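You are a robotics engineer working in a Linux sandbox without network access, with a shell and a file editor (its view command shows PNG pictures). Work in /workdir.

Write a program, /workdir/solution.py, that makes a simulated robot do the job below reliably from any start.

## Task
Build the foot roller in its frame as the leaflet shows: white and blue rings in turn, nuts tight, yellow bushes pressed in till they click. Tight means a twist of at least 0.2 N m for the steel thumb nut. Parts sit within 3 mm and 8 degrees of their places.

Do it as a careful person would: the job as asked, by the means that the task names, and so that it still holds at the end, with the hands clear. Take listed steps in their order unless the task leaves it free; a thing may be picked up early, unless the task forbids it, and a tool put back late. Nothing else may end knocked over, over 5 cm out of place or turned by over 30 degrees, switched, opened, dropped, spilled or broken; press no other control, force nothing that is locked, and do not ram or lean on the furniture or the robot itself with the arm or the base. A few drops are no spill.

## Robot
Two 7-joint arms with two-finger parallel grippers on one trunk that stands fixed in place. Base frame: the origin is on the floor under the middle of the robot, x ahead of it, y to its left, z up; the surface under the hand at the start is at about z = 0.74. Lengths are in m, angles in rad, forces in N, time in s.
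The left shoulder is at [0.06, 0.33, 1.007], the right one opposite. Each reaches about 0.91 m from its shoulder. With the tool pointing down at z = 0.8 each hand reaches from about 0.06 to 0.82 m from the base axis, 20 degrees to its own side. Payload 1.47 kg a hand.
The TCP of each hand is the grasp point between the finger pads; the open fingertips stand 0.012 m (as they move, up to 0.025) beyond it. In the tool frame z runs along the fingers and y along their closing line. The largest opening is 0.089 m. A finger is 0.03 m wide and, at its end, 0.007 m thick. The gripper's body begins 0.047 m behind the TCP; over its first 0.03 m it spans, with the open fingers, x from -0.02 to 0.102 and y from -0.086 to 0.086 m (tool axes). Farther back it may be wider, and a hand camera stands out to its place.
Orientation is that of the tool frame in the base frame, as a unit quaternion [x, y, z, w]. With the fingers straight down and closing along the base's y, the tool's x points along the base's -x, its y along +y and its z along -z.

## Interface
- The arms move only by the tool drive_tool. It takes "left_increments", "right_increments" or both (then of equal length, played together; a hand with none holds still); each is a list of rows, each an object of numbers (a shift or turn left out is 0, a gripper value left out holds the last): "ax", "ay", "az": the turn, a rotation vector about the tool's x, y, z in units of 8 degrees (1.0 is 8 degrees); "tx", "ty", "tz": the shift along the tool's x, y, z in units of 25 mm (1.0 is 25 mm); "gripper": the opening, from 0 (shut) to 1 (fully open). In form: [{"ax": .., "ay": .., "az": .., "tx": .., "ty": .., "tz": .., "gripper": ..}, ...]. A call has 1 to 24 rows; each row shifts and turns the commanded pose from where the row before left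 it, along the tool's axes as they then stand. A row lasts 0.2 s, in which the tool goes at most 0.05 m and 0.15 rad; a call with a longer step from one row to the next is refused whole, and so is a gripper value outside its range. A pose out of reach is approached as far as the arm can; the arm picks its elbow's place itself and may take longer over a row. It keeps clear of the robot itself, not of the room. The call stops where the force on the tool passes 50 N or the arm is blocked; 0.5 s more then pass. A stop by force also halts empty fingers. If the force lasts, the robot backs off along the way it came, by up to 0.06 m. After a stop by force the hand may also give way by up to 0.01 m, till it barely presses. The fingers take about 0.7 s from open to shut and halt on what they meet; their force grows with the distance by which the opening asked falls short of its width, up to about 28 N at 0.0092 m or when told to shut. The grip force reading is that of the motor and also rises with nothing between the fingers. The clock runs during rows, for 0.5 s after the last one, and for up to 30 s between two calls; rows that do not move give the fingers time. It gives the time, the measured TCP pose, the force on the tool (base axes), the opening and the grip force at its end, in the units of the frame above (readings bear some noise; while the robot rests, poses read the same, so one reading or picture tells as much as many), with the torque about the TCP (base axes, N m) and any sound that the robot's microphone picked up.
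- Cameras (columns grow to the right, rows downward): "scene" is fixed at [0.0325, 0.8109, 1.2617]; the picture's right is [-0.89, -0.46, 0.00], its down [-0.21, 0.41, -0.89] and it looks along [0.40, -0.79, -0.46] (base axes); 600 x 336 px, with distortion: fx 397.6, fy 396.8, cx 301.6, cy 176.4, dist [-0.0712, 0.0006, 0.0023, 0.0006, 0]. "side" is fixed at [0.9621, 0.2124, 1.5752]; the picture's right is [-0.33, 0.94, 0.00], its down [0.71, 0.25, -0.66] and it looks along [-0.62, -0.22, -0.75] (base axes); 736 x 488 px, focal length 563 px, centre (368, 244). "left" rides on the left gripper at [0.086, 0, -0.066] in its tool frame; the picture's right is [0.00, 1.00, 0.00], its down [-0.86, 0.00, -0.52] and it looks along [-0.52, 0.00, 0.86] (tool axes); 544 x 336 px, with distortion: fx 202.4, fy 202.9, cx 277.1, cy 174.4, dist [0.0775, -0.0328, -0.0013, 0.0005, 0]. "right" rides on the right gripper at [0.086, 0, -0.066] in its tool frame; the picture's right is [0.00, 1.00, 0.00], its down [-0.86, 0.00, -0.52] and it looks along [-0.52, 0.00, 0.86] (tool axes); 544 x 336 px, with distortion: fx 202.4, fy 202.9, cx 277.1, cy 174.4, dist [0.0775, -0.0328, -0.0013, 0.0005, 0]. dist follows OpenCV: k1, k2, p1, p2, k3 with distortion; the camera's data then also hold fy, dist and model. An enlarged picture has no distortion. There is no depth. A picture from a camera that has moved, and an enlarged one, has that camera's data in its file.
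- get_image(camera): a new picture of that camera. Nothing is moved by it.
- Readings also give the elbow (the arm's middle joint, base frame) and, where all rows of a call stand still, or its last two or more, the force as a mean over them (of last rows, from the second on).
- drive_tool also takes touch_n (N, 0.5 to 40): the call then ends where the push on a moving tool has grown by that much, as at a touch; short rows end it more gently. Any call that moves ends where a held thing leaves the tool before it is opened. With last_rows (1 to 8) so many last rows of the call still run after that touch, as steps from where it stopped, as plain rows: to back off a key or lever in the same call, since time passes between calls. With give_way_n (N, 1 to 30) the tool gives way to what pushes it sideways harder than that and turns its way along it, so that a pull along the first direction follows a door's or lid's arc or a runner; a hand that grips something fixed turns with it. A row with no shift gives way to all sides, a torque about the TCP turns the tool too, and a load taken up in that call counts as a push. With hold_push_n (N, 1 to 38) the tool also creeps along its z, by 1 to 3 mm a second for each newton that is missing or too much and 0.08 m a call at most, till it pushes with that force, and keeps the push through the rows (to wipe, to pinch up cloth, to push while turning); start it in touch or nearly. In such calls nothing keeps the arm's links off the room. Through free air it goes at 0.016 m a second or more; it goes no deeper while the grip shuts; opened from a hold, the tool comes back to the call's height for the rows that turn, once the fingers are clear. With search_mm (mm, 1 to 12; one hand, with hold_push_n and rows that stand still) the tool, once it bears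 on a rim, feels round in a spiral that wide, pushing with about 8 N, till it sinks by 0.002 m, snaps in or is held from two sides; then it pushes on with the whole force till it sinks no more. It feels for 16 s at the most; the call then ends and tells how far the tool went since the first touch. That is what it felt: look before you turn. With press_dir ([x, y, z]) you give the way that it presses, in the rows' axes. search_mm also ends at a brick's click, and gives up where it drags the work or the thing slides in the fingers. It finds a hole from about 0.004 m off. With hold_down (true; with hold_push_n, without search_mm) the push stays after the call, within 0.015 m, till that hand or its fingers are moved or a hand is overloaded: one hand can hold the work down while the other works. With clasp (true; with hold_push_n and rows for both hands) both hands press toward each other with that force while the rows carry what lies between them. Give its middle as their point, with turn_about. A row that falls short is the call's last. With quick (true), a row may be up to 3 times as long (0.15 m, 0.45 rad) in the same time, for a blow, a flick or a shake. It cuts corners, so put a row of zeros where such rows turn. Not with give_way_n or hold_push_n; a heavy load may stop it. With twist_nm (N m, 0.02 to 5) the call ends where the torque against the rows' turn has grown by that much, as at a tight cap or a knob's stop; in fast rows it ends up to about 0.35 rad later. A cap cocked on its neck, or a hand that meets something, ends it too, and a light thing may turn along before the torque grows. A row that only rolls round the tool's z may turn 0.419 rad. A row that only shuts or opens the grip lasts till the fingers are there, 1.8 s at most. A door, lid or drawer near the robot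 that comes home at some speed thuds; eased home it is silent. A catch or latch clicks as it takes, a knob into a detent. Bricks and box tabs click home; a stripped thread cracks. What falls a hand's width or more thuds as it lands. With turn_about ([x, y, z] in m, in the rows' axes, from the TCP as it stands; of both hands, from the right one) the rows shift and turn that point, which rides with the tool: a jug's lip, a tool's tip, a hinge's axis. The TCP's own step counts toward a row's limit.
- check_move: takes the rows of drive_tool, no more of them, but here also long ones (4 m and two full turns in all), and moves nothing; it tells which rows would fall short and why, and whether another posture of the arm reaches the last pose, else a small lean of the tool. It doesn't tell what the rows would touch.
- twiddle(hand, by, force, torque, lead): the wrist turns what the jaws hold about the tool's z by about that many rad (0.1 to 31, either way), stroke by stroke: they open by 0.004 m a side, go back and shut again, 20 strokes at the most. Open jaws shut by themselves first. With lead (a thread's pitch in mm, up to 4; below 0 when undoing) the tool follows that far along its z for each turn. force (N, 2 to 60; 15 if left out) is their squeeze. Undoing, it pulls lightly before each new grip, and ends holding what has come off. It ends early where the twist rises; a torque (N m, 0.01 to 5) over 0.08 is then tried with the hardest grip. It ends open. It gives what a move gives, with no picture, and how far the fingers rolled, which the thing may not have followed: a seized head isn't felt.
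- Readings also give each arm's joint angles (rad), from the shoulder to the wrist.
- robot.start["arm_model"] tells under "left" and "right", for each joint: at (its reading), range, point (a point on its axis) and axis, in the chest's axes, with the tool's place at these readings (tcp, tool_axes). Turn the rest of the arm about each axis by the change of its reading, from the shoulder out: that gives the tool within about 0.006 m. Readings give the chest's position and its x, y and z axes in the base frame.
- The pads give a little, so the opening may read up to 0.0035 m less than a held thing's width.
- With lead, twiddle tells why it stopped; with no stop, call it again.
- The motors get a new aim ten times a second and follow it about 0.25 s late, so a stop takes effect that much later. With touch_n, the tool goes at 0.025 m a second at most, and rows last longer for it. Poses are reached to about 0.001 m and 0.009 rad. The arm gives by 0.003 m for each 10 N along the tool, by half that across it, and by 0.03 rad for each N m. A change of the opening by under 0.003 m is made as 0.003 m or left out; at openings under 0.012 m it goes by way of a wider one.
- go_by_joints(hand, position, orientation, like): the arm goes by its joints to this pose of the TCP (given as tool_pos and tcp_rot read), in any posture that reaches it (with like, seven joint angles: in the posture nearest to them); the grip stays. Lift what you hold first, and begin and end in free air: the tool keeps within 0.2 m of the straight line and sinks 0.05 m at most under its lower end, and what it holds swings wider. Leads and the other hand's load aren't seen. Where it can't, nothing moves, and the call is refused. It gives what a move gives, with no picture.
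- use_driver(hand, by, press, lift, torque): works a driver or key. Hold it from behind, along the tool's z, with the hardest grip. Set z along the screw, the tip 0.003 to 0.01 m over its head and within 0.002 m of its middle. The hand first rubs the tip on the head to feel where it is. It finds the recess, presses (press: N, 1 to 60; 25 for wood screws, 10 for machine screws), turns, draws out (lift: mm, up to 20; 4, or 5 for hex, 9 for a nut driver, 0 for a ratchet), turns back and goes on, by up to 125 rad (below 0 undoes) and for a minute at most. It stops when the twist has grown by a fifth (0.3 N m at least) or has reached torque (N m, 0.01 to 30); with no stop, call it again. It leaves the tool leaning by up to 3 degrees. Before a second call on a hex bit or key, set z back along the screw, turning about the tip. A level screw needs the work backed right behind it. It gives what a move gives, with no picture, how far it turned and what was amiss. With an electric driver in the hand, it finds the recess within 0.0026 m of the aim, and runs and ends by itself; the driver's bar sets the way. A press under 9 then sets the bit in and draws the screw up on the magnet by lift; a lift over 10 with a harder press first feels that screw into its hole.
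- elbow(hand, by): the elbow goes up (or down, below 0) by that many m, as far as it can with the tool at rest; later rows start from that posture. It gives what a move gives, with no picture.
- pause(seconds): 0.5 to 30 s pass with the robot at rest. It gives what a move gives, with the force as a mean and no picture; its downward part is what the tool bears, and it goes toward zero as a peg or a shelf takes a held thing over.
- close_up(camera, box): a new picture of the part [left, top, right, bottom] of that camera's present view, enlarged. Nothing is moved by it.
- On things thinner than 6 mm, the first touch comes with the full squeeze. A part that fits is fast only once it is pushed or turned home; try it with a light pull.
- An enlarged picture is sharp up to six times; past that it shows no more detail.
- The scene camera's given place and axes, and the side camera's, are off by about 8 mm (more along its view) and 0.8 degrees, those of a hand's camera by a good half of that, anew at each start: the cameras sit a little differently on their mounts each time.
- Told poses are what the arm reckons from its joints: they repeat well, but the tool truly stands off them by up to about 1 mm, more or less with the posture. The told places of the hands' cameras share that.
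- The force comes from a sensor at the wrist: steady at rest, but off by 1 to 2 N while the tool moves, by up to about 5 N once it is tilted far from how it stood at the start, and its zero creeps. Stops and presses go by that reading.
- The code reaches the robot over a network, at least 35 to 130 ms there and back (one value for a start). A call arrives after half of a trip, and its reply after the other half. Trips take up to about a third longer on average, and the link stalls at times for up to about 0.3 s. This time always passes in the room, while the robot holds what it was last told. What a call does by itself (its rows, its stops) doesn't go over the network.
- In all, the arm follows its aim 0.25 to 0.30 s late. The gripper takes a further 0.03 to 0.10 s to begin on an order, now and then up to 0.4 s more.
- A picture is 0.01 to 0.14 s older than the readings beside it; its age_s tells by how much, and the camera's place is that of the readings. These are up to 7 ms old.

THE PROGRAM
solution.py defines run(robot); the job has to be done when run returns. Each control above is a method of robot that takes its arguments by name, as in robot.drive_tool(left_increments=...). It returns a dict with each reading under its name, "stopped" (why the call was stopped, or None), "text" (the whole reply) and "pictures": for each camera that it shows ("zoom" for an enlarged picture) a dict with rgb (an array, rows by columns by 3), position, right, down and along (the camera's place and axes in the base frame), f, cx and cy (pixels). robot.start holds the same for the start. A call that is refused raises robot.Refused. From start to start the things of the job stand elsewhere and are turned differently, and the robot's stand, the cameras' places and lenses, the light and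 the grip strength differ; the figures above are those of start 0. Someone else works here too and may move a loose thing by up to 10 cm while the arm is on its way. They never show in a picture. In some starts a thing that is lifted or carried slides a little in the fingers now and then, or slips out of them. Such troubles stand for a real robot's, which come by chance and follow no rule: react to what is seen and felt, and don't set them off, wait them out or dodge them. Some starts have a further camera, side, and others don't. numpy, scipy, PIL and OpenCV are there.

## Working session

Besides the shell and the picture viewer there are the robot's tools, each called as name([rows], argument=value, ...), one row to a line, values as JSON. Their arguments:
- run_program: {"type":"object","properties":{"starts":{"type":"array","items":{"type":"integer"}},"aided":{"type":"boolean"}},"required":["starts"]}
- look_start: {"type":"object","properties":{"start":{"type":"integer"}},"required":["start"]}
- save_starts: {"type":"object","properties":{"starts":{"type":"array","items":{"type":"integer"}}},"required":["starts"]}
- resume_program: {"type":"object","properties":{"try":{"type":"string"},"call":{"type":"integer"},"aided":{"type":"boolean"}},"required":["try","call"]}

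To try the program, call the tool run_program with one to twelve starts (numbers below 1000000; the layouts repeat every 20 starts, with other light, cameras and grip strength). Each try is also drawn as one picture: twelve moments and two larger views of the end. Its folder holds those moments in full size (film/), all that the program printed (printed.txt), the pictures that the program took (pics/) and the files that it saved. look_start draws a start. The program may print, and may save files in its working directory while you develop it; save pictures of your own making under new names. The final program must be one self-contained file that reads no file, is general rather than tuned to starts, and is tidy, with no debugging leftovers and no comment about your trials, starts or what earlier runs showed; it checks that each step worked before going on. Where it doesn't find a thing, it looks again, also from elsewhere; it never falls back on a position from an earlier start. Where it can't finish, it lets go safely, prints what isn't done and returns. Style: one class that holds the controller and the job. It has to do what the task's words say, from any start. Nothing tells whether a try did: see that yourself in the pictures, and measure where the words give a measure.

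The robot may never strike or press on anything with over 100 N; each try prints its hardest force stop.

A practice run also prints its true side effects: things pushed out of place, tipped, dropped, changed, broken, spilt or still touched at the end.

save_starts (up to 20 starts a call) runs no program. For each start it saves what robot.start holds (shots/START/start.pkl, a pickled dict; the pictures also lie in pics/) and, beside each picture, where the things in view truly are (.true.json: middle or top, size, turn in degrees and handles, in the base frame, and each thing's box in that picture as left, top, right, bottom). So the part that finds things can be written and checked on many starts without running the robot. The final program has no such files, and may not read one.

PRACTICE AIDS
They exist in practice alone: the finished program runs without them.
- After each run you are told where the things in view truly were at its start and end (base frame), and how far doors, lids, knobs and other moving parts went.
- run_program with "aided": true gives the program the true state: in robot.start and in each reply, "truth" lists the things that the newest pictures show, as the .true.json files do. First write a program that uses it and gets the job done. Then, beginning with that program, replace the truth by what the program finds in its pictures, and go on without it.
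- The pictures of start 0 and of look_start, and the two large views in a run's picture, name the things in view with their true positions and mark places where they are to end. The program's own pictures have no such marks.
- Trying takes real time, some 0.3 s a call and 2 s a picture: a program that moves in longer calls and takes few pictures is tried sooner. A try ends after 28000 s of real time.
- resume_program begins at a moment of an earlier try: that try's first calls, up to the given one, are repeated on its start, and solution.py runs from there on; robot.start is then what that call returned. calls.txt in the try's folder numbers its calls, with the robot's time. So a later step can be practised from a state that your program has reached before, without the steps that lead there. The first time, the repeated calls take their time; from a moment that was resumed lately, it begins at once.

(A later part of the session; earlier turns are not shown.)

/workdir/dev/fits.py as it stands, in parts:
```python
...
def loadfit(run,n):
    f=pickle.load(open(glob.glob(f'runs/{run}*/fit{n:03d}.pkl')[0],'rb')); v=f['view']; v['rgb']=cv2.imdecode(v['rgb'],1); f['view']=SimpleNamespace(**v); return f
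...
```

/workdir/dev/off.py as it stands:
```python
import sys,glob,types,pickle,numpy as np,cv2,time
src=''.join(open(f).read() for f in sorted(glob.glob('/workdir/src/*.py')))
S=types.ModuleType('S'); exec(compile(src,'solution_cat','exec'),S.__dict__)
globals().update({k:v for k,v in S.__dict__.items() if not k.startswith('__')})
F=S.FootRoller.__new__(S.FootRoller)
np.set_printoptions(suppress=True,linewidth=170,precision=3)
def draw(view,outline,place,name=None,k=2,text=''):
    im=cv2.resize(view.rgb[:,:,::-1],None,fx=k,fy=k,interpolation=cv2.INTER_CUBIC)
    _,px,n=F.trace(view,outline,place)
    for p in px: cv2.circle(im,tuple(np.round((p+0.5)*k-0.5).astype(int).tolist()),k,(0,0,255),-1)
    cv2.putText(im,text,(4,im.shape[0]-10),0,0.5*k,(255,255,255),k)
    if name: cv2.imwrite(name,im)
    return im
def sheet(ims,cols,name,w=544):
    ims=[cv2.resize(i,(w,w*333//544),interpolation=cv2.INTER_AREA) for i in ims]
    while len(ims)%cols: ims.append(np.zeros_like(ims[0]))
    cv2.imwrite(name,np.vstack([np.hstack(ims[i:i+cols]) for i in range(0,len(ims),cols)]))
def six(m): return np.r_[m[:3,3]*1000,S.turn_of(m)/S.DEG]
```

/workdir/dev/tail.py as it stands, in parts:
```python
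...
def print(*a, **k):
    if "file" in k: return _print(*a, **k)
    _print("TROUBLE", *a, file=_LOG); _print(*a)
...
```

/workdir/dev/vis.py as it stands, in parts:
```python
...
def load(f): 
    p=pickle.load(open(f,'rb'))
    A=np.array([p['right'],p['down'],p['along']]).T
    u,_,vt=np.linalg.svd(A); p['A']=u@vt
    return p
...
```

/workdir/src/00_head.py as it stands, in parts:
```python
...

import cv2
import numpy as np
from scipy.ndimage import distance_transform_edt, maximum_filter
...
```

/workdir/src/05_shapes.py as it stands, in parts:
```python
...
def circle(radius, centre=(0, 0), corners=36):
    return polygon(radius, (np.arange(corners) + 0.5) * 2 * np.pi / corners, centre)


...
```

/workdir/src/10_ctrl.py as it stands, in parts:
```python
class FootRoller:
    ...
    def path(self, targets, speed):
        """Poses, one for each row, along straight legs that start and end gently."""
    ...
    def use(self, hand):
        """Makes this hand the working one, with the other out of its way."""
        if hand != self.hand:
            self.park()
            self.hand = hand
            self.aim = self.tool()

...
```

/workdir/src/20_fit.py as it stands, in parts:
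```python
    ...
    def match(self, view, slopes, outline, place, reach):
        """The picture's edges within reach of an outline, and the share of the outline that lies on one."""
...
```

```bash
cd /workdir && cat src/50_handle.py src/60_job.py; cat dev/mk.sh dev/tail.py dev/x2.py
```

```text
    # ------------------------------------------------------------------ taking and putting down

    def forget(self, thing):
        self.things = [other for other in self.things if other is not thing]

    def search_bench(self, turn):
        for hand in sorted(SIDE, key=lambda hand: hand != self.hand):
            self.use(hand)
            self.survey(SURVEY + ((0.15, 0.25), (-0.15, 0.2)), turn)

    def locate(self, kind, near):
        """Finds a loose part of this kind, the nearest to a pose first, and measures it from close by."""
        for turn in (None, 0.0, 0.9, -0.9):
            if turn is not None:
                self.search_bench(turn)
            false, clutter = [], self.depth_in_clutter()

            def nearest(place):
                return min((thing for thing in self.things
                            if thing.kind is kind and not clutter[self.cell(thing.pose[:3, 3])]
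                            and all(distance(thing.pose, other) > 20 * MM for other in false)),
                           key=lambda thing: distance(thing.pose, place), default=None)

            while (known := nearest(near)) is not None:
                aside = known.pose[1, 3] - self.frame[1, 3] / 2
                if SIDE[self.hand] * aside < -0.06:
                    self.use("left" if aside > 0 else "right")
                self.look_from_over(known.pose[:3, 3])
                thing = nearest(known.pose)
                if thing is None or distance(thing.pose, known.pose) > 40 * MM:
                    continue
                spin = {PLATE.name: 8 * DEG, BUSH.name: 0}.get(kind.name, kind.period / 2)
                seen = self.sight(kind.outline, thing.pose, (8 * MM, 8 * MM, 0, 0, 0, spin), (0, 0, MM, 0, 0, 0))
                if seen.share > 0.5:
                    thing.pose, thing.score = seen.pose, 2.0
                    return thing
                false.append(thing.pose)
                self.forget(thing)
        raise RuntimeError(f"no {kind.name} was found")

    def close_on(self, kind, place, lean=0.0):
        """Looks once more from just above a part and grips it."""
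        grip = self.grip_pose(kind, lean)
        self.travel(shifted(place @ grip, (kind.height - kind.hold + 22 * MM) * UP), kind.width + SPARE_GAP, rest=2)
        spin = 0 if kind in (BUSH, SHAFT) else 3 * DEG
        seen = self.sight(kind.outline, place, (4 * MM, 4 * MM, 0, 0, 0, spin), (0, 0, MM, 0, 0, 0))
        if seen.share < 0.45:
            raise RuntimeError(f"the {kind.name} is no longer where it was")
        target = shifted(seen.pose @ grip, (place[2, 3] - seen.pose[2, 3]) * UP)
        self.move(shifted(target, (kind.height - kind.hold + 6 * MM) * UP), rest=0)
        if self.feel(target, 6):
            raise RuntimeError(f"the fingers met something at the {kind.name}")
        self.grip(0)
        if abs(self.reading("finger_gap") - kind.width) > 4 * MM:
            raise RuntimeError(f"the fingers did not close on the {kind.name}")
        self.held = SimpleNamespace(kind=kind, pose=np.linalg.inv(grip))

    def take(self, thing, plan):
        self.use(plan.hand)
        self.close_on(thing.kind, plan.place, plan.lean)
        self.forget(thing)
        self.move(shifted(self.aim, 35 * MM * UP), speed=0.08)

    def check_held(self):
        """Measures how the part lies in the fingers now: as it was, slid along them, or slid and tipped."""
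        kind = self.held.kind
        if abs(self.reading("finger_gap") - kind.width) > 6 * MM:
            raise RuntimeError(f"the {kind.name} has left the fingers")
        spin, slide = (0 if kind in (BUSH, SHAFT) else 0.05), (45 if kind is SHAFT else 14) * MM
        view = self.zoom(kind.outline, self.tool() @ self.held.pose, 9 * MM)
        best = None
        for slack, tip in (((2 * MM, MM, 2 * MM, 0, 0, 0), 0.01), ((3 * MM, MM, slide, 0, 0, 0), 0.02),
                           ((10 * MM, MM, slide, 0, 0.2, 0), 0.05)):
            seen = self.fit(view, kind.outline, view.tool @ self.held.pose, slack, (0, 0, 0, 0.01, tip, spin), MM)
            if best is None or seen.share > best.share + 0.05:
                best = seen
            if best.share > 0.68:
                break
        if best.share < 0.5:
            raise RuntimeError(f"the {kind.name} does not lie in the fingers as it should")
        self.held.pose = np.linalg.inv(view.tool) @ best.pose

    def let_go(self, lift=0.06, height=TRAVEL_Z):
        """Opens the fingers a little and lifts the hand off the part."""
        self.grip(self.held.kind.width + SPARE_GAP)
        self.held = None
        self.move(self.raised(shifted(self.tool(), lift * UP), height), rest=2)

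    def bring(self, target):
        """Carries the part low over the bench as near to a high pose as there is bare mat, then up and over."""
        points = self.obstacles()
        spots, clear = self.bare_spots(points)
        to_go = np.hypot(*(spots - target[:3, 3])[:, :2].T)
        costs = to_go + 0.2 * np.linalg.norm(spots - self.aim[:3, 3], axis=1) - 1.5 * np.minimum(clear, 0.03)
        for spot in [spots[index] for index in np.argsort(costs) if to_go[index] < distance(self.aim, target)][:60]:
            low = shifted(target, np.array([*spot[:2], self.aim[2, 3]]) - target[:3, 3])
            if self.held.kind is not SHAFT and self.way_is_free(low, points):
                self.move(low, rest=0)
                break
        self.travel(target, rest=2)

    def put_down(self, hand):
        """Puts the part on the mat, where a hand can take it."""
        kind, place = self.held.kind, self.free_place(hand)
        target = place @ np.linalg.inv(self.held.pose)
        over = shifted(target, 35 * MM * UP)
        if self.way_is_free(over, self.obstacles()):
            self.move(over)
        else:
            self.travel(over)
        self.feel(shifted(target, -3 * MM * UP), 3)
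        self.let_go()
        self.things.append(SimpleNamespace(kind=kind, pose=place, score=0.8))
        return place

    def fetch(self, kind, place):
        """Gets a part into a hand that can bring it to its place in the frame, by way of the mat if need be."""
        near, seat = self.frame, self.frame @ place
        if kind is SHAFT:
            self.use("left" if place[1, 3] > 0 else "right")
        for _ in range(3):
            thing = self.locate_shaft(seat) if kind is SHAFT else self.locate(kind, near)
            plan = self.plan_grip(thing, seat)
            self.take(thing, plan)
            if plan.direct:
                return
            near = self.put_down(max(SIDE, key=lambda hand: (self.seat_turn(hand, kind, seat) is not None, hand == self.hand)))
        raise RuntimeError(f"the {kind.name} could not be gripped upright")

    def locate_shaft(self, seat):
        """Measures the shaft in the stand that is nearest to a seat."""
        for thing in sorted((thing for thing in self.things if thing.kind is SHAFT), key=lambda thing: distance(thing.pose, seat)):
            self.travel(self.drawn_in(hand_pose((*thing.pose[:2, 3], TRAVEL_Z), SIDE[self.hand] * np.pi / 2)), FULL_GAP, rest=2)
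            seen = self.sight(shaft_outline, thing.pose, (8 * MM, 20 * MM, 0, 0, 0, 0), (0, 0, MM, 0, 0, 0))
            if seen.share > 0.5:
                thing.pose = seen.pose
                return thing
        raise RuntimeError("no shaft was found")

    # ------------------------------------------------------------------ putting parts in

    def height_over(self, seat):
        """How far the held part stands over its seat."""
        return (self.tool() @ self.held.pose)[2, 3] - seat[2, 3]

    def tool_for(self, seat, height=0.0):
        """The tool's pose that holds the part at a height over its seat."""
        return shifted(seat, height * UP) @ np.linalg.inv(self.held.pose)

    def entry(self, kind, seat):
        """The height over its seat at which a part stands just clear of what it goes onto."""
        if kind is SHAFT:
            return 60 * MM
        return self.frame[2, 3] + STUD_TOP + 5 * MM + kind.height - seat[2, 3]

    def line_up(self, seat):
        """Brings the held part over its seat, allowing for how it lies in the fingers."""
        height = self.entry(self.held.kind, seat)
        self.bring(self.tool_for(seat, height))
        for _ in range(3):
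            self.check_held()
            miss = np.linalg.inv(self.aim) @ self.tool_for(seat, height)
            self.move(self.tool_for(seat, height), rest=2)
            if np.linalg.norm(miss[:3, 3]) < 4 * MM and np.linalg.norm(turn_of(miss)) < 2 * DEG:
                return

    def lower(self, seat, spare):
        """Lowers the held part to within spare of its seat; on a rim it feels for the way in."""
        self.feel(self.tool_for(seat, -3 * MM), 10)
        if self.height_over(seat) > spare:
            self.play([self.aim] * 2, hold_push_n=10, search_mm=4)
        if self.height_over(seat) > spare:
            raise RuntimeError(f"the {self.held.kind.name} did not go in")

    def set_down(self, seat):
        self.lower(seat, 4 * MM)
        self.let_go()

    def thread_ring(self, seat):
        """Takes a ring down over the shaft's hexagon, turning it if it catches, as far as the palm allows."""
        kind = self.held.kind
        for turn in (0, 12, -12, 24, -24):
            turned = seat @ upright((0, 0, 0), turn * DEG)
            if turn:
                self.move(self.tool_for(turned, self.height_over(seat) + 5 * MM))
            self.feel(self.raised(self.tool_for(turned, -2 * MM), self.frame[2, 3] + STUD_TOP + 4 * MM - PALM), 6)
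            if seat[2, 3] + self.height_over(seat) - kind.height < self.frame[2, 3] + HEX_TOP - 8 * MM:
                return self.let_go()
        raise RuntimeError(f"the {kind.name} did not go onto the shaft")

    def screw_nut(self, seat):
        """Runs a nut down its stud till the twist at the wrist tells that it is tight."""
        self.lower(seat, 9 * MM)
        for _ in range(5):
            self.state = self.robot.twiddle(hand=self.hand, by=31, force=15, torque=NUT_TWIST, lead=NUT_PITCH / MM)
            self.aim, stopped = self.tool(), self.state["stopped"]
            if stopped or self.height_over(seat) < -2.5 * MM:
                break
        self.let_go()
        if "torque asked" not in (stopped or ""):
            raise RuntimeError(f"the thumb nut did not come tight: {stopped or 'it turns freely'}")

    def press_bush(self, seat):
        """Sets a bush into the plate, then presses on its flange with the fingertips till it clicks."""
        self.lower(seat, 7 * MM)
        self.let_go(20 * MM, 0)
        on_flange = seat @ hand_pose((0, 0, fingertip(PRESS_GAP)), 0)
        self.move(shifted(on_flange, 14 * MM * UP), gap=PRESS_GAP, speed=0.05, rest=3)
        self.feel(on_flange, 4)
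        self.play([self.aim] * 10, hold_push_n=PRESS_FORCE)
        self.move(shifted(on_flange, 70 * MM * UP), gap=BUSH.width + SPARE_GAP, rest=2)
        if self.clicks <= sum(part.kind is BUSH for part in self.fitted):
            raise RuntimeError("the yellow bush did not click")

    def seat(self, part):
        return self.seat_turn(self.hand, part.kind, self.frame @ part.pose)

    def on_spindle(self, part):
        """The pose of a part that is seen on its seat or caught above it, or None."""
        kind = part.kind
        if self.seat(part) is None:
            self.use("left" if self.hand == "right" else "right")
        seat = self.seat(part)
        over = self.raised(shifted(seat @ self.grip_pose(kind), 60 * MM * UP))
        if distance(over, self.aim) > 5 * MM or not -15 * MM < self.aim[2, 3] - over[2, 3] < 30 * MM:
            self.travel(over, kind.width + SPARE_GAP, rest=2)
        spin = 0 if kind in (BUSH, SHAFT) else 2 * DEG if kind is PLATE else kind.period / 2
        caught = 8 * MM if kind is SHAFT else (self.entry(kind, seat) - 5 * MM) / 2
        for height, slack in ((0, 2 * MM), (caught, caught)):
            seen = self.sight(kind.outline, shifted(seat, height * UP), (2 * MM, 2 * MM, slack, 0, 0, spin),
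                              (0, 0, 0, 0.01, 0.01, 0), MM)
            if seen.share > 0.5:
                return seen.pose
        return None

    def sits(self, found, part):
        return found is not None and abs(found[2, 3] - (self.frame @ part.pose)[2, 3]) < 3 * MM

    def add(self, part):
        """Fetches a part and puts it in; after a mishap it looks how things stand and goes on from there."""
        kind = part.kind
        put_in = {WHITE.name: self.thread_ring, BLUE.name: self.thread_ring, NUT.name: self.screw_nut,
                  BUSH.name: self.press_bush}.get(kind.name, self.set_down)
        for attempt in range(5):
            try:
                found = self.on_spindle(part) if attempt and self.held is None else None
                if found is None:
                    if self.held is None:
                        self.fetch(kind, part.pose)
                    self.line_up(self.seat(part))
                elif kind in (NUT, BUSH) or not self.sits(found, part):
                    self.close_on(kind, found)
                if self.held is not None:
                    put_in(self.seat(part))
                    found = self.on_spindle(part)
                if self.sits(found, part):
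                    return self.fitted.append(part)
                print(f"the {kind.name} is not on its seat yet")
            except RuntimeError as trouble:
                print(trouble)
                self.recover()
        raise ValueError("gave up")

    def recover(self):
        self.aim = self.tool()
        if self.held and self.reading("finger_gap") > 5 * MM:
            return self.move(shifted(self.aim, 40 * MM * UP))
        dropped, self.held = self.held, None
        self.move(self.raised(self.aim, 0.97))
        self.travel(self.aim, gap=FULL_GAP)
        self.look_round()
        if dropped:
            self.survey(SURVEY)

    # ------------------------------------------------------------------ the job

    def prepare(self):
        self.hand = "left"
        self.aim = self.tool()
        self.use("right")
        guess = self.find_frame()
        for hand in ("right", "left"):
            self.use(hand)
            self.calibrate(guess)
            guess = self.frame
            self.survey(SURVEY)
        for end in (-1, 1):
            place = self.stand @ upright((0, end * STAND_PITCH, STORED_SHAFT_TOP), np.pi / 2)
            self.things.append(SimpleNamespace(kind=SHAFT, pose=place, score=2.0))

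    def build(self):
        if not self.frames:
            self.prepare()
        for part in leaflet()[len(self.fitted):]:
            self.add(part)
        self.park()


def run(robot):
    FootRoller(robot).build()
#!/bin/bash
# mk.sh [final | resume RUNPREFIX CALL [extra.py] | with extra.py]
cd /workdir; if [ "$1" = final ]; then cat src/*.py > solution.py; else cat src/*.py dev/tail.py > solution.py; fi
if [ "$1" = resume ]; then echo "_STATE, _FIRST = '$(base64 -w0 $(ls -d runs/$2*|head -1)/state$(printf %03d $3).z)', $3" >> solution.py; [ -n "$4" ] && cat $4 >> solution.py; fi
if [ "$1" = with ]; then cat $2 >> solution.py; fi
python3 -m py_compile solution.py && wc -l solution.py


# ---- development logging (not part of the final program)
import pickle as _pk, traceback as _tb, os as _os
_LOG = open("log.txt", "w", buffering=1); _N = [0]
def _L(*a): print(*a, file=_LOG)
def _six(m): return np.round(np.r_[m[:3, 3] * 1000, turn_of(m) / DEG], 1).tolist()
def _extra(st):
    return " | ".join(x for x in st["text"].split("\n") if x.strip() and not x.startswith(("left_", "right_", "chest", "time", "left joints", "right joints")))
class _Spy:
    def __init__(s, r): s._r = r; s.start = r.start; s.Refused = r.Refused; s.n = 0; s.job = None
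    def __getattr__(s, name):
        def call(**k):
            st = getattr(s._r, name)(**k); s.n += 1
            if name not in ("get_image", "close_up", "check_move"):
                h = s.job.hand; ex = _extra(st)
                opts = {a: b for a, b in k.items() if "incr" not in a}
                rows = k.get(h + "_increments", [])
                _L(f"  #{s.n} {name[:5]} {h[0]} t{st['time']:.0f} r{len(rows)} {opts or ''} p{np.round(np.array(st[h + '_tool_pos']) * 1000, 1).tolist()} F{np.round(st[h + '_ft_force'], 1).tolist()} M{np.round(st[h + '_moment'], 2).tolist()} g{st[h + '_finger_gap'] * 1000:.1f} q{np.round(st[h + '_joint angles'], 1).tolist()} {ex}")
            return st
        return call
def _wrap(name, after=None):
    f = getattr(FootRoller, name)
    def g(self, *a, **k):
        if after is None: _L(name.upper(), [getattr(x, "name", x) for x in a if not isinstance(x, np.ndarray)], "call", self.robot.n)
        try: r = f(self, *a, **k)
        except RuntimeError as e:
            raise
        if after: after(self, r, *a, **k)
        return r
    setattr(FootRoller, name, g)
def _fit(self, r, view, outline, guess, *a, **k):
    _N[0] += 1
    v = dict(vars(view)); v["rgb"] = cv2.imencode(".jpg", view.rgb, [cv2.IMWRITE_JPEG_QUALITY, 97])[1]
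    import sys; who = [sys._getframe(i).f_code.co_name for i in (2, 3, 4)]; who = [w for w in who if w not in ("sight", "g", "<genexpr>", "<listcomp>")][0]
    _pk.dump(dict(view=v, outline=outline.__name__, guess=guess, args=a, kw=k, pose=r.pose, share=r.share, who=who), open(f"fit{_N[0]:03d}.pkl", "wb"))
    _L(f" fit{_N[0]} {who} {outline.__name__[:-8]} {r.share:.2f} d{_six(np.linalg.inv(guess) @ r.pose)} at{np.round(r.pose[:3, 3] * 1000, 1).tolist()}")
_wrap("fit", _fit)
_wrap("plan_grip", lambda self, r, *a: _L(f" plan {r.hand} yaw{yaw_of(r.place) / DEG:.0f} lean{r.lean} room{r.room * 1000:.0f} direct {r.direct}"))
_wrap("calibrate", lambda self, r, *a: _L(" cal", self.hand, _six(self.mount_error[self.hand]), _six(self.frame)))
_wrap("look_round", lambda self, r: _L(" things", " ".join(f"{t.kind.name[:2]}{t.score * 100:.0f}({t.pose[0, 3] * 1000:.0f},{t.pose[1, 3] * 1000:.0f})" for t in self.things)))
for _n in [n for n in vars(FootRoller) if n in ("put_down", "search_bench", "recover", "rescue", )]:
    _wrap(_n, (lambda *a, **k: None) if _n in ("set_shaft", "thread_ring", "lay_plate", "screw_nut", "press_bush", "fetch", "line_up") else None)
import zlib as _z, base64 as _b64, io as _io
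_KINDS = {k.name: k for k in (SHAFT, WHITE, BLUE, PLATE, NUT, BUSH)}
class _P(_pk.Pickler):
    def persistent_id(s, o):
        if isinstance(o, SimpleNamespace) and getattr(o, "name", None) in _KINDS and _KINDS[o.name] is o: return o.name
class _U(_pk.Unpickler):
    def persistent_load(s, n): return _KINDS[n]
def _save(job):
    d = {k: v for k, v in vars(job).items() if k not in ("robot", "state")}
    d["lens"] = {h: dict(p, rgb=np.zeros_like(p["rgb"])) for h, p in job.lens.items()}
    b = _io.BytesIO(); _P(b).dump(d); open(f"state{job.robot.n:03d}.z", "wb").write(_z.compress(b.getvalue()))
_add = FootRoller.add
def _add2(self, part):
    _save(self); _L("ADD", len(self.fitted), part.kind.name, round(part.pose[1, 3] * 1000), "call", self.robot.n); return _add(self, part)
FootRoller.add = _add2
_rec = FootRoller.recover
def _rec2(self, *a):
    _save(self); return _rec(self, *a)
FootRoller.recover = _rec2
_print = print
def print(*a, **k):
    if "file" in k: return _print(*a, **k)
    _print("TROUBLE", *a, file=_LOG); _print(*a)
_STATE, _FIRST, _PRE = None, 0, None
def run(robot):
    spy = _Spy(robot)
    if _STATE:
        job = FootRoller.__new__(FootRoller); vars(job).update(_U(_io.BytesIO(_z.decompress(_b64.b64decode(_STATE)))).load())
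        job.robot, job.state, spy.n = spy, robot.start, _FIRST
    else: job = FootRoller(spy)
    spy.job = job
    try:
        if _PRE: _PRE(job)
        job.build()
    except Exception: _print(_tb.format_exc()[-200:]); _L(_tb.format_exc())
    _print("fitted", len(job.fitted), "calls", spy.n)
def _PRE(job):
    rng = np.random.default_rng(1)
    def drop_on_way(target, at):
        poses = job.path([job.raised(job.aim, target[2,3]), target], 0.2)
        k = max(1, int(len(poses) * at))
        before, rows = job.aim, []
        for t in poses[:k+4]:
            step = np.linalg.inv(before) @ t
            v = np.concatenate([step[:3, 3] / ROW_SHIFT, turn_of(step) / ROW_TURN])
            rows.append(dict(zip(("tx", "ty", "tz", "ax", "ay", "az"), np.round(v, 5).tolist()))); before = t
        rows[max(k-2,0)]["gripper"] = min(1, (job.held.kind.width + 0.02) / FULL_GAP)
        job.state = job.robot.drive_tool(**{job.hand + "_increments": rows[:24]}); job.aim = job.tool(); job.held = None
        job.move(job.raised(job.aim, 0.97))
    L = leaflet()
    for i, at in ((0, 0.7), (1, 0.45), (13, 0.85), (14, 0.6), (15, 0.85), (16, 0.7), (2, 0.85), (2, 0.8), (3, 0.85)):
        part = L[i]
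        try:
            job.fetch(part.kind, part.pose)
            seat = job.seat(part)
            drop_on_way(job.tool_for(seat, job.entry(part.kind, seat)), at)
        except RuntimeError as e:
            _L(e); job.recover()
    out = []
    for hand in ("right", "left"):
        job.use(hand)
        for x, y, z, lean, turn in ((0, 0.1, 1.05, 0.45, 0), (-0.08, 0, 0.97, 0.3, 0), (0, 0.15, 0.95, 0.3, 0.9)):
            job.look_from_over(job.frame[:3, 3] + (x, SIDE[hand] * y, 0), z, lean, turn)
            st = job.robot.get_image(camera=hand); out.append((vars(job.view(st["pictures"][hand])), st.get("truth")))
            v = job.view(job.robot.close_up(camera=hand, box=[136, 84, 408, 252])["pictures"]["zoom"]); out.append((vars(v), None))
    _pk.dump(out, open("views.pkl", "wb"))
    raise ValueError("done")
```

View /workdir/dev/t1.png

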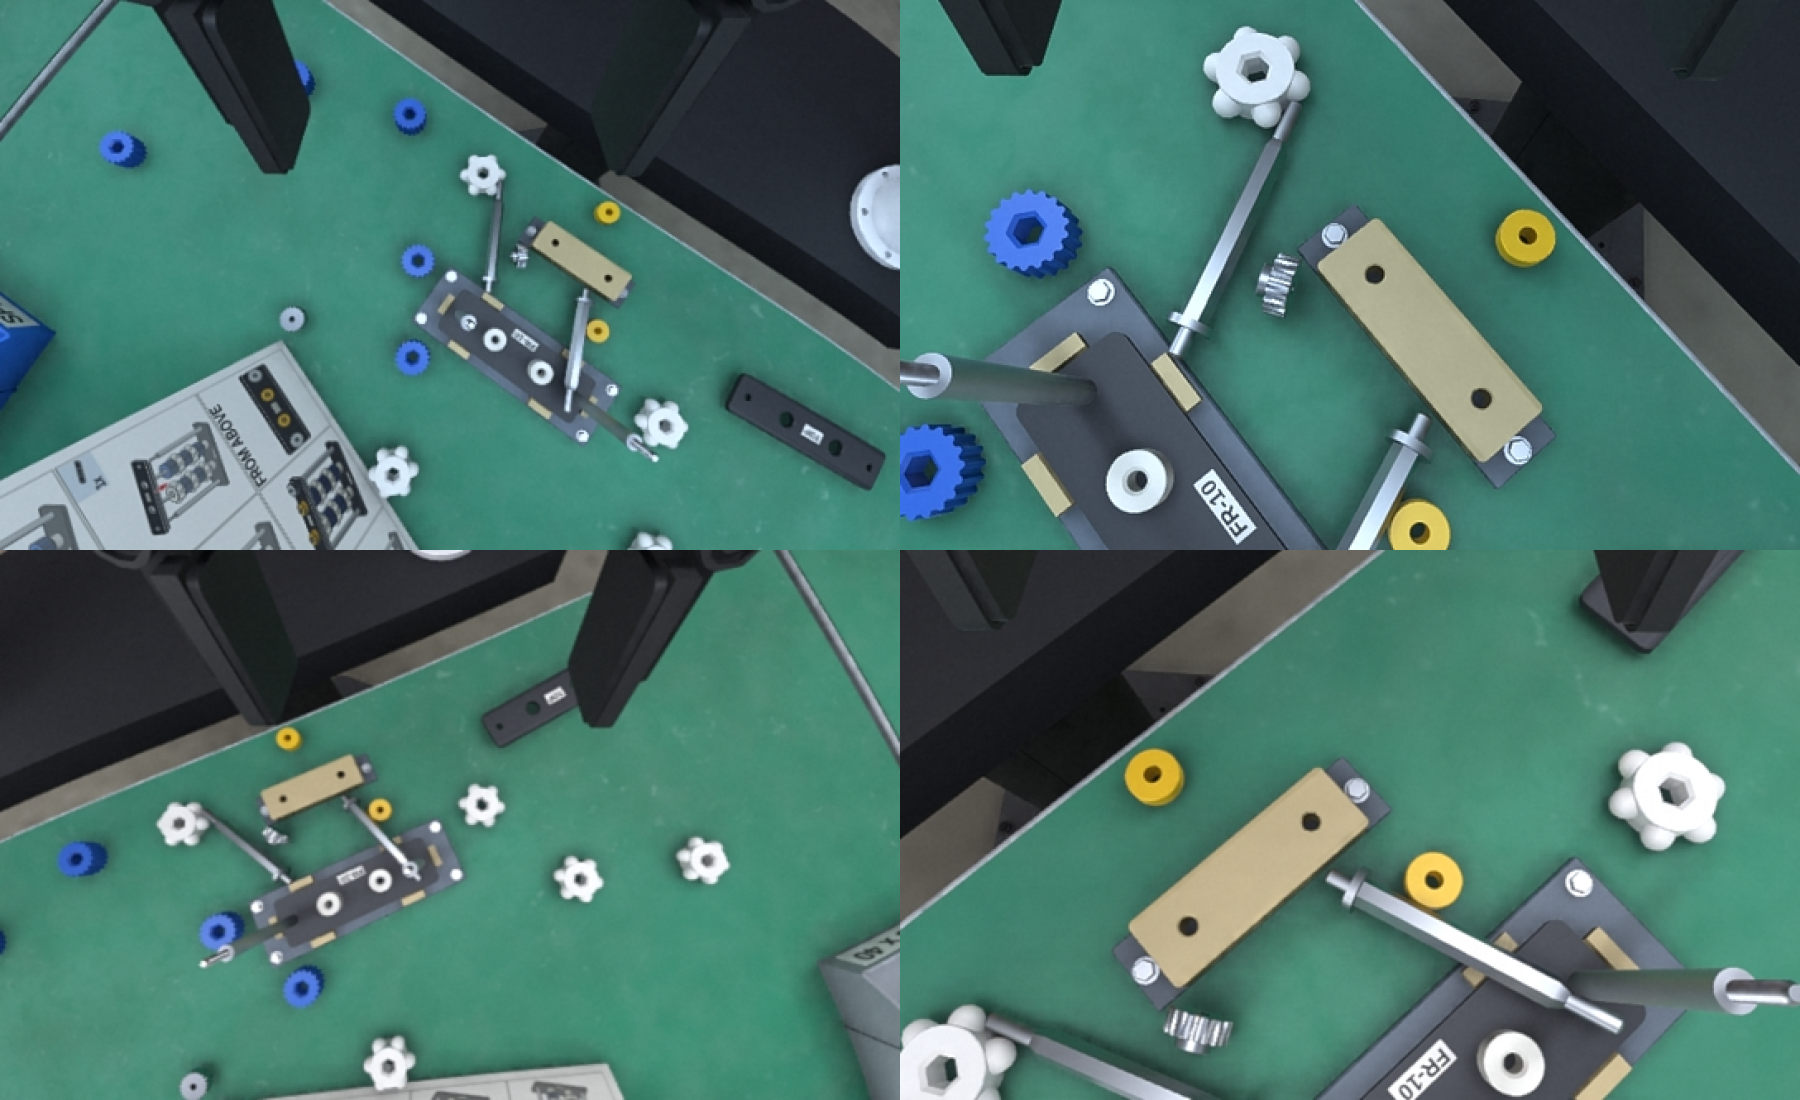

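```bash
cd /workdir && grep -h "TROUBLE" runs/017*/log.txt | sort | uniq -c | sort -rn | cut -c1-200; grep -h "twidd" runs/017*/log.txt | sed 's/.*q\[[^]]*\]//' | sed 's/[0-9.]*/N/g' | tr -d N | sort | uniq -c | cut -c1-260; grep -h "too hard" runs/017*/log.txt | cut -c1-420
```

```text
      5 TROUBLE the right arm fell short of its aim
      4 TROUBLE no yellow bush was found
      2 TROUBLE the shaft is no longer where it was
      2 TROUBLE the right arm stopped in row 7 (right hand): the held thing left the tool; the commanded pose is now the measured one
      2 TROUBLE the right arm stopped in row 13 (right hand): the held thing left the tool; the commanded pose is now the measured one
      2 TROUBLE the fingers did not close on the shaft
      2 TROUBLE the blue ring is no longer where it was
      1 TROUBLE the white ring is no longer where it was
      1 TROUBLE the top plate has left the fingers
      1 TROUBLE the thumb nut is no longer where it was
      1 TROUBLE the thumb nut did not come tight: it turns too hard, or the strokes slip, at about 0.33 N m
      1 TROUBLE the thumb nut did not come tight: it turns too hard, or the strokes slip, at about 0.32 N m
      1 TROUBLE the right arm stopped in row 11 (right hand): the held thing left the tool; the commanded pose is now the measured one
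      1 TROUBLE the left arm stopped in row 8 (left hand): the held thing left the tool; the commanded pose is now the measured one
      1 TROUBLE the left arm stopped in row 6 (left hand): the held thing left the tool; the commanded pose is now the measured one
      1 TROUBLE no shaft was found
     24  fingers rolled:  | strokes: 
      2  fingers rolled:  | strokes:  | stopped: it turns too hard, or the strokes slip, at about   m
     12  fingers rolled:  | strokes:  | stopped: the twist at the wrist rose to the torque asked for
  #355 twidd r t934 r0 {'hand': 'right', 'by': 31, 'force': 15, 'torque': 0.35, 'lead': 1.0} p[405.0, -125.1, 906.5] F[0.5, 0.1, 0.3] M[-0.01, 0.08, 0.0] g41.1 q[0.2, -0.2, 0.4, 2.4, 0.1, 0.9, 2.2] fingers rolled: 2.618 | strokes: 3 | stopped: it turns too hard, or the strokes slip, at about 0.33 N m
TROUBLE the thumb nut did not come tight: it turns too hard, or the strokes slip, at about 0.33 N m
  #297 twidd r t682 r0 {'hand': 'right', 'by': 31, 'force': 15, 'torque': 0.35, 'lead': 1.0} p[554.6, 125.9, 904.6] F[-0.1, 0.0, 0.1] M[0.01, -0.01, 0.01] g41.2 q[0.9, 0.8, -0.2, 1.1, 0.1, 1.2, 2.4] fingers rolled: 2.443 | strokes: 3 | stopped: it turns too hard, or the strokes slip, at about 0.32 N m
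TROUBLE the thumb nut did not come tight: it turns too hard, or the strokes slip, at about 0.32 N m
```

```bash
cd /workdir && grep -n "TROUBLE" runs/017_start9/log.txt | head -3; n=$(grep -n "TROUBLE" runs/017_start9/log.txt | head -1 | cut -d: -f1); sed -n "$((n-14)),$((n+3))p" runs/017_start9/log.txt | cut -c1-420; python3 - <<'E'
import pickle
s=pickle.load(open('/workdir/shots/0/start.pkl','rb'))
am=s['arm_model']['right']
print(am if not isinstance(am,dict) else {k:v for k,v in am.items()})
E
```

```text
171:TROUBLE the right arm fell short of its aim
187:TROUBLE the right arm fell short of its aim
203:TROUBLE the right arm fell short of its aim
  #144 drive l t266 r22 {'touch_n': 6} p[455.6, -130.8, 849.2] F[0.1, 0.2, -0.4] M[-0.03, 0.01, -0.02] g48.8 q[-1.9, -0.6, 2.6, 1.6, 0.4, 1.0, -0.4] 
  #145 drive l t268 r1  p[455.5, -130.8, 849.2] F[-0.1, 0.4, 0.0] M[-0.05, -0.01, -0.02] g60.4 q[-1.9, -0.6, 2.6, 1.6, 0.4, 1.0, -0.4] 
  #146 drive l t270 r7  p[455.5, -130.8, 940.6] F[-0.2, 0.5, -0.5] M[-0.07, -0.03, -0.02] g60.4 q[-1.9, -0.5, 2.6, 1.5, 0.3, 1.2, -0.4] 
 fit40 on_spindle white 0.63 d[0.5, 0.4, 0.3, -0.2, -0.1, 0.4] at[454.9, -130.2, 807.3]
ADD 6 blue ring -30 call 147
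  #148 drive l t274 r19  p[329.2, 520.2, 1030.1] F[-0.3, 0.1, -0.3] M[-0.03, -0.04, -0.02] g60.4 q[-2.4, 1.0, 2.3, 2.3, -0.7, 1.6, -0.7] 
  #149 drive r t277 r10  p[357.5, -363.7, 939.9] F[0.4, -0.3, -0.4] M[0.04, 0.02, 0.01] g88.7 q[-2.5, 1.1, 2.4, 2.8, -0.9, 1.1, 0.7] 
 things to89(350,244) wh98(648,164) bl96(620,-416) wh97(312,102) wh97(562,316) bl97(288,-356) bl95(506,-514) ye96(256,-300) ye94(346,-240) th98(428,-274) th98(436,-478)
 fit41 locate blue 0.99 d[1.5, -0.4, 1.6, 0.0, 0.0, -18.9] at[289.5, -356.4, 759.6]
 plan right yaw-139 lean0 room15 direct True
  #152 drive r t283 r18  p[289.1, -355.7, 806.1] F[0.0, 0.1, -0.2] M[-0.01, -0.01, -0.01] g48.8 q[-2.1, 1.8, 1.8, 2.9, -1.4, 1.8, 0.1] 
 fit42 close_on blue 0.91 d[-0.4, -0.1, 0.0, 0.0, 0.0, 0.0] at[289.7, -356.1, 759.6]
  #154 drive r t284 r1  p[289.1, -355.6, 806.1] F[0.0, 0.1, -0.4] M[0.0, 0.0, -0.01] g48.8 q[-2.1, 1.8, 1.8, 2.9, -1.4, 1.8, 0.1] right hand out of reach, approached as far as the arm can: row 1 (row 1: the arm would meet the robot's body; short by 0.016 m and 0.0 rad)
  #155 drive r t285 r1  p[289.1, -355.6, 806.1] F[0.0, 0.3, -0.1] M[-0.04, -0.01, 0.0] g48.8 q[-2.1, 1.8, 1.8, 2.9, -1.4, 1.8, 0.1] right hand out of reach, approached as far as the arm can: row 1 (row 1: the arm would meet the robot's body; short by 0.016 m and 0.0 rad)
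TROUBLE the right arm fell short of its aim
RECOVER [] call 155
  #156 drive r t287 r8  p[289.3, -355.3, 970.5] F[-0.2, 0.5, -0.3] M[-0.06, -0.03, 0.0] g48.8 q[-1.8, 1.6, 2.4, 2.6, -0.8, 1.9, 0.2] 
  #157 drive r t289 r2  p[289.3, -355.4, 970.5] F[-0.1, 0.3, -0.1] M[-0.03, -0.01, -0.01] g88.7 q[-1.8, 1.6, 2.4, 2.6, -0.8, 1.9, 0.2] 
{'at': [1.32872, -0.67527, -0.7676, 2.17939, -0.45152, 1.49278, -2.42199], 'range': [[-3.05433, 3.05433], [-2.02458, 2.05949], [-3.05433, 3.05433], [-0.05236, 3.15905], [-3.05433, 3.05433], [-1.65806, 3.10669], [-3.05433, 3.05433]], 'point': [[0.06, -0.33, 0.0], [0.06, -0.33, 0.0], [0.0161, -0.5078, 0.2287], [0.0586, -0.4879, 0.2523], [0.3415, -0.2844, 0.2954], [0.3415, -0.2844, 0.2954], [0.3987, -0.2343, 0.1985]], 'axis': [[0.0, 0.0, 1.0], [-0.9708, 0.2397, 0.0], [-0.1498, -0.6068, 0.7806], [-0.5687, 0.6987, 0.4341], [0.7493, 0.6577, -0.0772], [-0.6598, 0.7515, -0.0011], [0.0013, -0.0003, -1.0]], 'slides': [False, False, False, False, False, False, False], 'tcp': [0.3989, -0.2344, 0.0487], 'tool_axes': [[-1.0, -0.0009, -0.0013], [-0.0009, 1.0, -0.0003], [0.0013, -0.0003, -1.0]]}
```

```bash
cd /workdir && cat > dev/el.py <<'E'
import re,sys,glob,pickle,numpy as np
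from scipy.spatial.transform import Rotation as R
import matplotlib; matplotlib.use('Agg'); import matplotlib.pyplot as plt
s=pickle.load(open('/workdir/shots/0/start.pkl','rb'))
def elbow(h,q):
    m=s['arm_model'][h]; p=np.array(m['point'][3],float)
    for j in (2,1,0):
        o=np.array(m['point'][j]); p=o+R.from_rotvec(np.array(m['axis'][j])*(q[j]-m['at'][j])).apply(p-o)
    return p+[0,0,1.007]
fig,ax=plt.subplots(2,2,figsize=(14,9))
for f in sorted(glob.glob(f'runs/{sys.argv[1]}*/log.txt')):
    for k,h in enumerate(('left','right')):
        D=[]
        for l in open(f):
            m=re.match(r'\s+#(\d+) \w+ (\w) .* p(\[.*?\]) F.* q(\[.*?\])',l)
            if m and m[2]==h[0]:
                p=np.array(eval(m[3]))/1000;q=eval(m[4]);e=elbow(h,q); sh=np.array([.06,.33*(1-2*k)])
                D.append((np.hypot(*(p[:2]-sh)),e[2],e[0],e[1],q[1],q[0]))
        D=np.array(D)
        if len(D): ax[k,0].plot(D[:,0],D[:,1],'.-',lw=.3,ms=3); ax[k,1].plot(D[:,5],D[:,4],'.-',lw=.3,ms=3)
plt.savefig('dev/t1.png',dpi=80)
E
python3 dev/el.py 017 && echo ok
```

```text
Traceback (most recent call last):
  File "/workdir/dev/el.py", line 3, in <module>
    import matplotlib; matplotlib.use('Agg'); import matplotlib.pyplot as plt
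    ^^^^^^^^^^^^^^^^^
ModuleNotFoundError: No module named 'matplotlib'
```

```bash
cd /workdir && python3 - <<'E'
s=open('dev/el.py').read()
s=s.replace("import matplotlib; matplotlib.use('Agg'); import matplotlib.pyplot as plt\n","import cv2\n")
s=s.replace("fig,ax=plt.subplots(2,2,figsize=(14,9))\n","img=np.full((900,1400,3),255,np.uint8)\nrng=np.random.default_rng(0)\n")
s=s[:s.index("        if len(D)")]+'''        if len(D):
            c=tuple(int(x) for x in rng.integers(0,200,3))
            for P in (np.c_[D[:,0]/0.8*700,450*k+450-(D[:,1]-0.85)/0.5*450], np.c_[1050+D[:,5]/3.2*350,450*k+225-D[:,4]/2.1*225]):
                cv2.polylines(img,[P.astype(np.int32)],False,c,1)
                for p in P: cv2.circle(img,(int(p[0]),int(p[1])),2,c,-1)
for k in (0,1):
    for z in (0.9,1.0,1.1,1.2,1.3): cv2.putText(img,str(z),(2,int(450*k+450-(z-.85)/.5*450)),0,.5,(0,0,0))
    for r in (.2,.4,.6): cv2.putText(img,str(r),(int(r/.8*700),450*k+445),0,.5,(0,0,0))
cv2.imwrite('dev/t1.png',img)
'''
open('dev/el.py','w').write(s)
E
python3 dev/el.py 017 && echo ok
```

```text
ok
```

View /workdir/dev/t1.png

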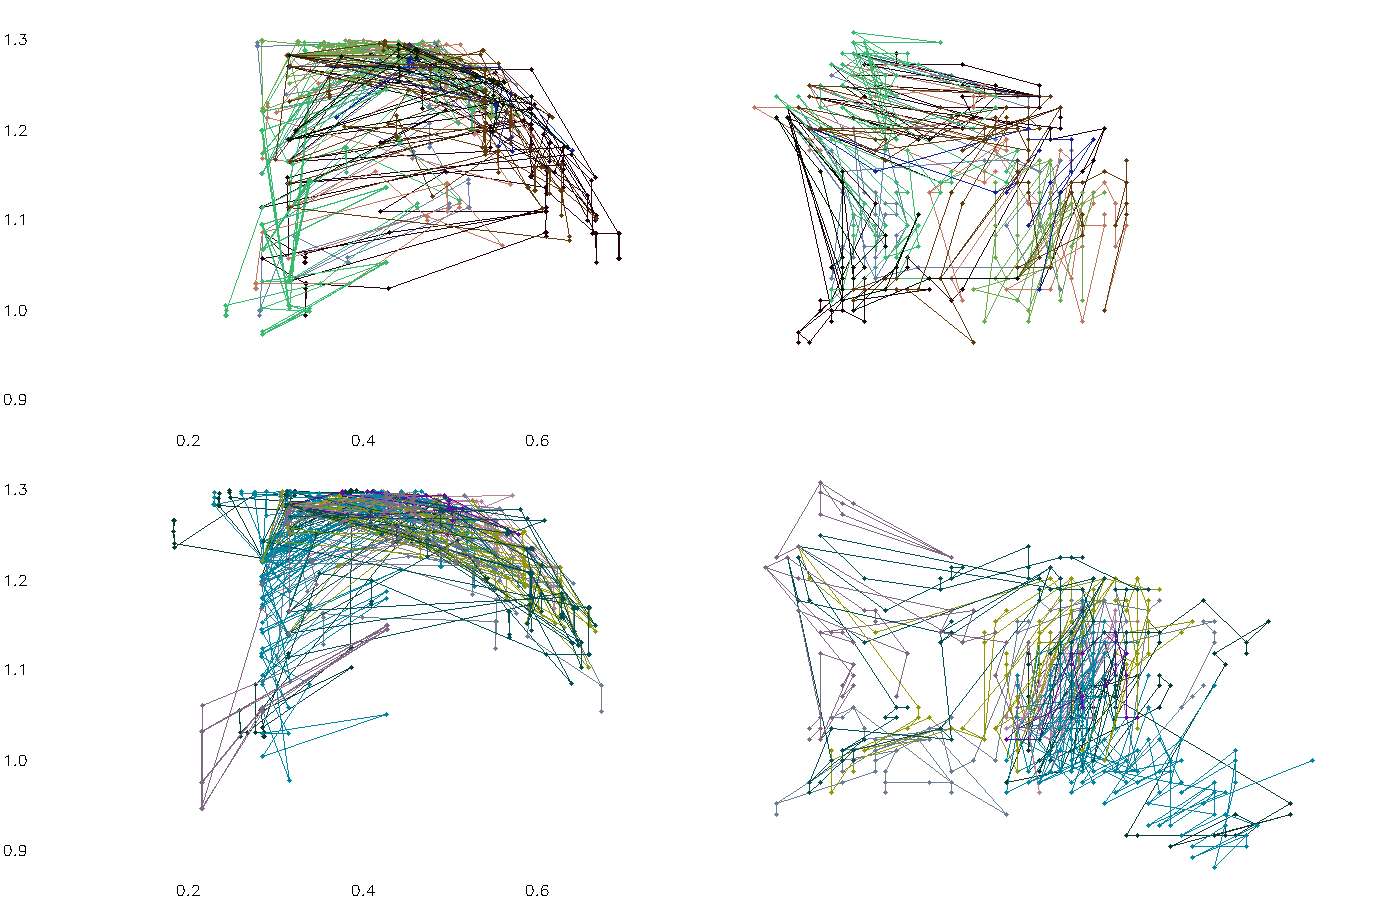

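```bash
cd /workdir && grep -E "^ fit|TROUBLE|^ADD|^ plan|^ cal" runs/017_start4/log.txt | sed -n '18,48p' | cut -c1-150; cat dev/fits.py | head -40; grep -h " plate " runs/017*/log.txt | grep "^ fit" | awk '{print $2,$4}' | sort | awk '{a[$1]=a[$1]" "$2} END{for(k in a) print k,a[k]}'
```

```text
 cal left [0.4, -1.2, -8.7, -0.5, 0.2, -0.0] [505.3, -50.2, 751.3, 0.0, 0.0, -0.1]
ADD 0 shaft 30 call 47
 fit17 locate_shaft shaft 0.71 d[9.3, 0.6, 0.3, 0.0, 0.0, 0.0] at[375.4, -17.7, 883.3]
 plan left yaw90 lean0 room22 direct True
 fit18 close_on shaft 0.99 d[2.8, 0.1, -3.4, 0.0, 0.0, 0.0] at[375.3, -15.0, 879.9]
 fit19 check_held shaft 0.88 d[-0.5, 0.4, -2.6, 0.1, -0.0, -0.0] at[504.6, -20.6, 945.8]
 fit20 on_spindle shaft 0.86 d[-0.6, -0.3, 0.5, -0.1, -0.2, 0.0] at[505.7, -20.8, 888.8]
ADD 1 shaft -30 call 62
 fit21 locate_shaft shaft 0.24 d[6.3, 0.7, -0.2, 0.0, 0.0, 0.0] at[375.3, -90.7, 882.8]
TROUBLE no shaft was found
 fit22 on_spindle shaft 0.70 d[0.4, 1.4, 12.0, -0.4, 2.9, 0.0] at[507.3, -79.7, 904.7]
 fit23 close_on shaft 0.51 d[0.5, 0.3, 0.1, 0.0, -0.0, -0.0] at[507.6, -80.1, 904.8]
TROUBLE the fingers did not close on the shaft
 fit24 on_spindle shaft 0.46 d[-6.0, 0.1, 15.2, 0.3, -0.2, 0.0] at[506.0, -73.2, 907.9]
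 fit25 on_spindle shaft 0.51 d[-5.8, 2.0, 8.3, -0.6, 0.1, 0.0] at[507.9, -73.4, 908.9]
 fit26 close_on shaft 0.50 d[-1.0, -0.0, -0.4, 0.0, 0.0, 0.0] at[507.8, -72.4, 908.6]
TROUBLE the fingers did not close on the shaft
 fit27 on_spindle shaft 0.55 d[0.4, 1.4, 8.1, -0.4, 1.9, 0.0] at[507.3, -79.6, 900.7]
 fit28 close_on shaft 0.38 d[-0.9, 0.6, 1.3, -0.0, 0.0, -0.0] at[507.9, -78.8, 902.0]
TROUBLE the shaft is no longer where it was
 fit29 on_spindle shaft 0.62 d[1.1, 2.0, 10.1, -0.7, 2.2, 0.0] at[507.9, -80.3, 902.8]
 fit30 close_on shaft 0.45 d[-1.4, 0.3, 0.0, 0.0, 0.0, 0.0] at[508.2, -78.9, 902.9]
TROUBLE the shaft is no longer where it was
from off import *
def loadfit(run,n):
    f=pickle.load(open(glob.glob(f'runs/{run}*/fit{n:03d}.pkl')[0],'rb')); v=f['view']; v['rgb']=cv2.imdecode(v['rgb'],1); f['view']=SimpleNamespace(**v); return f
if __name__=='__main__':
    run=sys.argv[1]; ims=[]; redo='redo' in sys.argv
    for n in [int(a) for a in sys.argv[2:] if a.isdigit()]:
        f=loadfit(run,n); o=getattr(S,f['outline'])
        if redo:
            r=F.fit(f['view'],o,f['guess'],*f['args'],**f['kw']); f['pose']=r.pose; f['share']=r.share; print(n,round(r.share,2),six(np.linalg.inv(f['guess'])@r.pose))
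        im=draw(f['view'],o,f['pose'])[::-1,::-1].copy(); cv2.putText(im,f"{n} {f['who']} {f['share']:.2f}",(5,40),0,1.2,(0,255,255),2); ims.append(im)
    sheet(ims,min(3,len(ims)),'dev/t1.png')
locate  0.48 0.52 0.58 0.59 0.68 0.71 0.72 0.74
check_held  0.66 0.66 0.66 0.71 0.72 0.74 0.77 0.81
close_on  0.74 0.77 0.77 0.78 0.78 0.80 0.81
on_spindle  0.19 0.23 0.65 0.65 0.67 0.67 0.70 0.70
```

```bash
cd /workdir && grep " plate " runs/017*/log.txt | grep -E "locate|on_spindle" | cut -c1-110; cat dev/off.py | head -40; python3 dev/fits.py 017_start4 21 22 27 && cp dev/t1.png dev/t2.png
```

```text
runs/017_start0/log.txt: fit73 locate plate 0.68 d[-0.3, -0.6, 0.1, 0.0, 0.0, -2.0] at[356.6, 313.7, 751.1]
runs/017_start0/log.txt: fit76 on_spindle plate 0.70 d[-1.2, 0.4, 1.0, 0.3, 0.5, 0.1] at[404.2, -51.2, 874.7]
runs/017_start1/log.txt: fit68 locate plate 0.48 d[-0.2, -1.0, -0.2, 0.0, 0.0, -1.1] at[399.0, 247.9, 750.8]
runs/017_start1/log.txt: fit69 locate plate 0.59 d[0.1, -0.9, -0.9, 0.0, 0.0, -2.3] at[398.9, 248.2, 750.1]
runs/017_start1/log.txt: fit71 on_spindle plate 0.19 d[2.0, 2.2, -1.4, -0.6, 0.4, 0.2] at[552.7, -48.6, 872.7]
runs/017_start1/log.txt: fit72 on_spindle plate 0.23 d[1.0, -1.1, -7.9, -0.1, 0.3, -0.9] at[556.0, -49.6, 880.
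runs/017_start1/log.txt: fit73 locate plate 0.52 d[-0.9, -1.3, -0.1, 0.0, 0.0, -1.2] at[399.4, 247.2, 750.9]
runs/017_start1/log.txt: fit76 on_spindle plate 0.65 d[-0.6, 0.3, 0.3, -0.1, 0.3, -0.3] at[554.6, -51.2, 874.4
runs/017_start10/log.txt: fit65 locate plate 0.71 d[-0.8, 0.6, 0.7, 0.0, 0.0, 2.1] at[343.5, 257.2, 751.7]
runs/017_start10/log.txt: fit68 on_spindle plate 0.70 d[0.2, 0.0, 0.7, 0.2, 0.1, 0.1] at[505.0, 50.2, 874.2]
runs/017_start11/log.txt: fit76 locate plate 0.74 d[0.2, 1.2, 0.5, 0.0, 0.0, 1.7] at[312.9, 278.6, 751.5]
runs/017_start11/log.txt: fit79 on_spindle plate 0.67 d[-0.4, -0.2, -0.3, 0.5, -0.2, -0.1] at[404.4, -0.3, 873
runs/017_start3/log.txt: fit69 locate plate 0.72 d[-1.1, 1.1, -0.0, 0.0, 0.0, -2.1] at[356.9, 286.8, 751.0]
runs/017_start3/log.txt: fit72 on_spindle plate 0.65 d[-0.2, -0.4, -0.2, 0.3, -0.1, 0.1] at[504.5, 100.3, 873.
runs/017_start6/log.txt: fit67 locate plate 0.58 d[-0.1, -2.4, 1.3, 0.0, 0.0, 0.5] at[491.3, 468.0, 752.3]
runs/017_start6/log.txt: fit72 on_spindle plate 0.67 d[-0.1, -0.4, 0.6, 0.1, -0.0, 0.1] at[554.8, 49.7, 874.4]
import sys,glob,types,pickle,numpy as np,cv2,time
src=''.join(open(f).read() for f in sorted(glob.glob('/workdir/src/*.py')))
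S=types.ModuleType('S'); exec(compile(src,'solution_cat','exec'),S.__dict__)
globals().update({k:v for k,v in S.__dict__.items() if not k.startswith('__')})
F=S.FootRoller.__new__(S.FootRoller)
np.set_printoptions(suppress=True,linewidth=170,precision=3)
def draw(view,outline,place,name=None,k=2,text=''):
    im=cv2.resize(view.rgb[:,:,::-1],None,fx=k,fy=k,interpolation=cv2.INTER_CUBIC)
    _,px,n=F.trace(view,outline,place)
    for p in px: cv2.circle(im,tuple(np.round((p+0.5)*k-0.5).astype(int).tolist()),k,(0,0,255),-1)
    cv2.putText(im,text,(4,im.shape[0]-10),0,0.5*k,(255,255,255),k)
    if name: cv2.imwrite(name,im)
    return im
def sheet(ims,cols,name,w=544):
    ims=[cv2.resize(i,(w,w*333//544),interpolation=cv2.INTER_AREA) for i in ims]
    while len(ims)%cols: ims.append(np.zeros_like(ims[0]))
    cv2.imwrite(name,np.vstack([np.hstack(ims[i:i+cols]) for i in range(0,len(ims),cols)]))
def six(m): return np.r_[m[:3,3]*1000,S.turn_of(m)/S.DEG]
```

```bash
cd /workdir && python3 - <<'E'
import sys; sys.path.insert(0,'dev')
from fits import *
ims=[]
for run,n in (('017_start4',21),('017_start4',22),('017_start4',27),('017_start1',68),('017_start1',73),('017_start6',67)):
    f=loadfit(run,n); ims.append(draw(f['view'],getattr(S,f['outline']),f['pose'],text=f"{run} {n} {f['share']:.2f}"))
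sheet(ims,3,'dev/t1.png',w=640)
E
```

```text
(no output)
```

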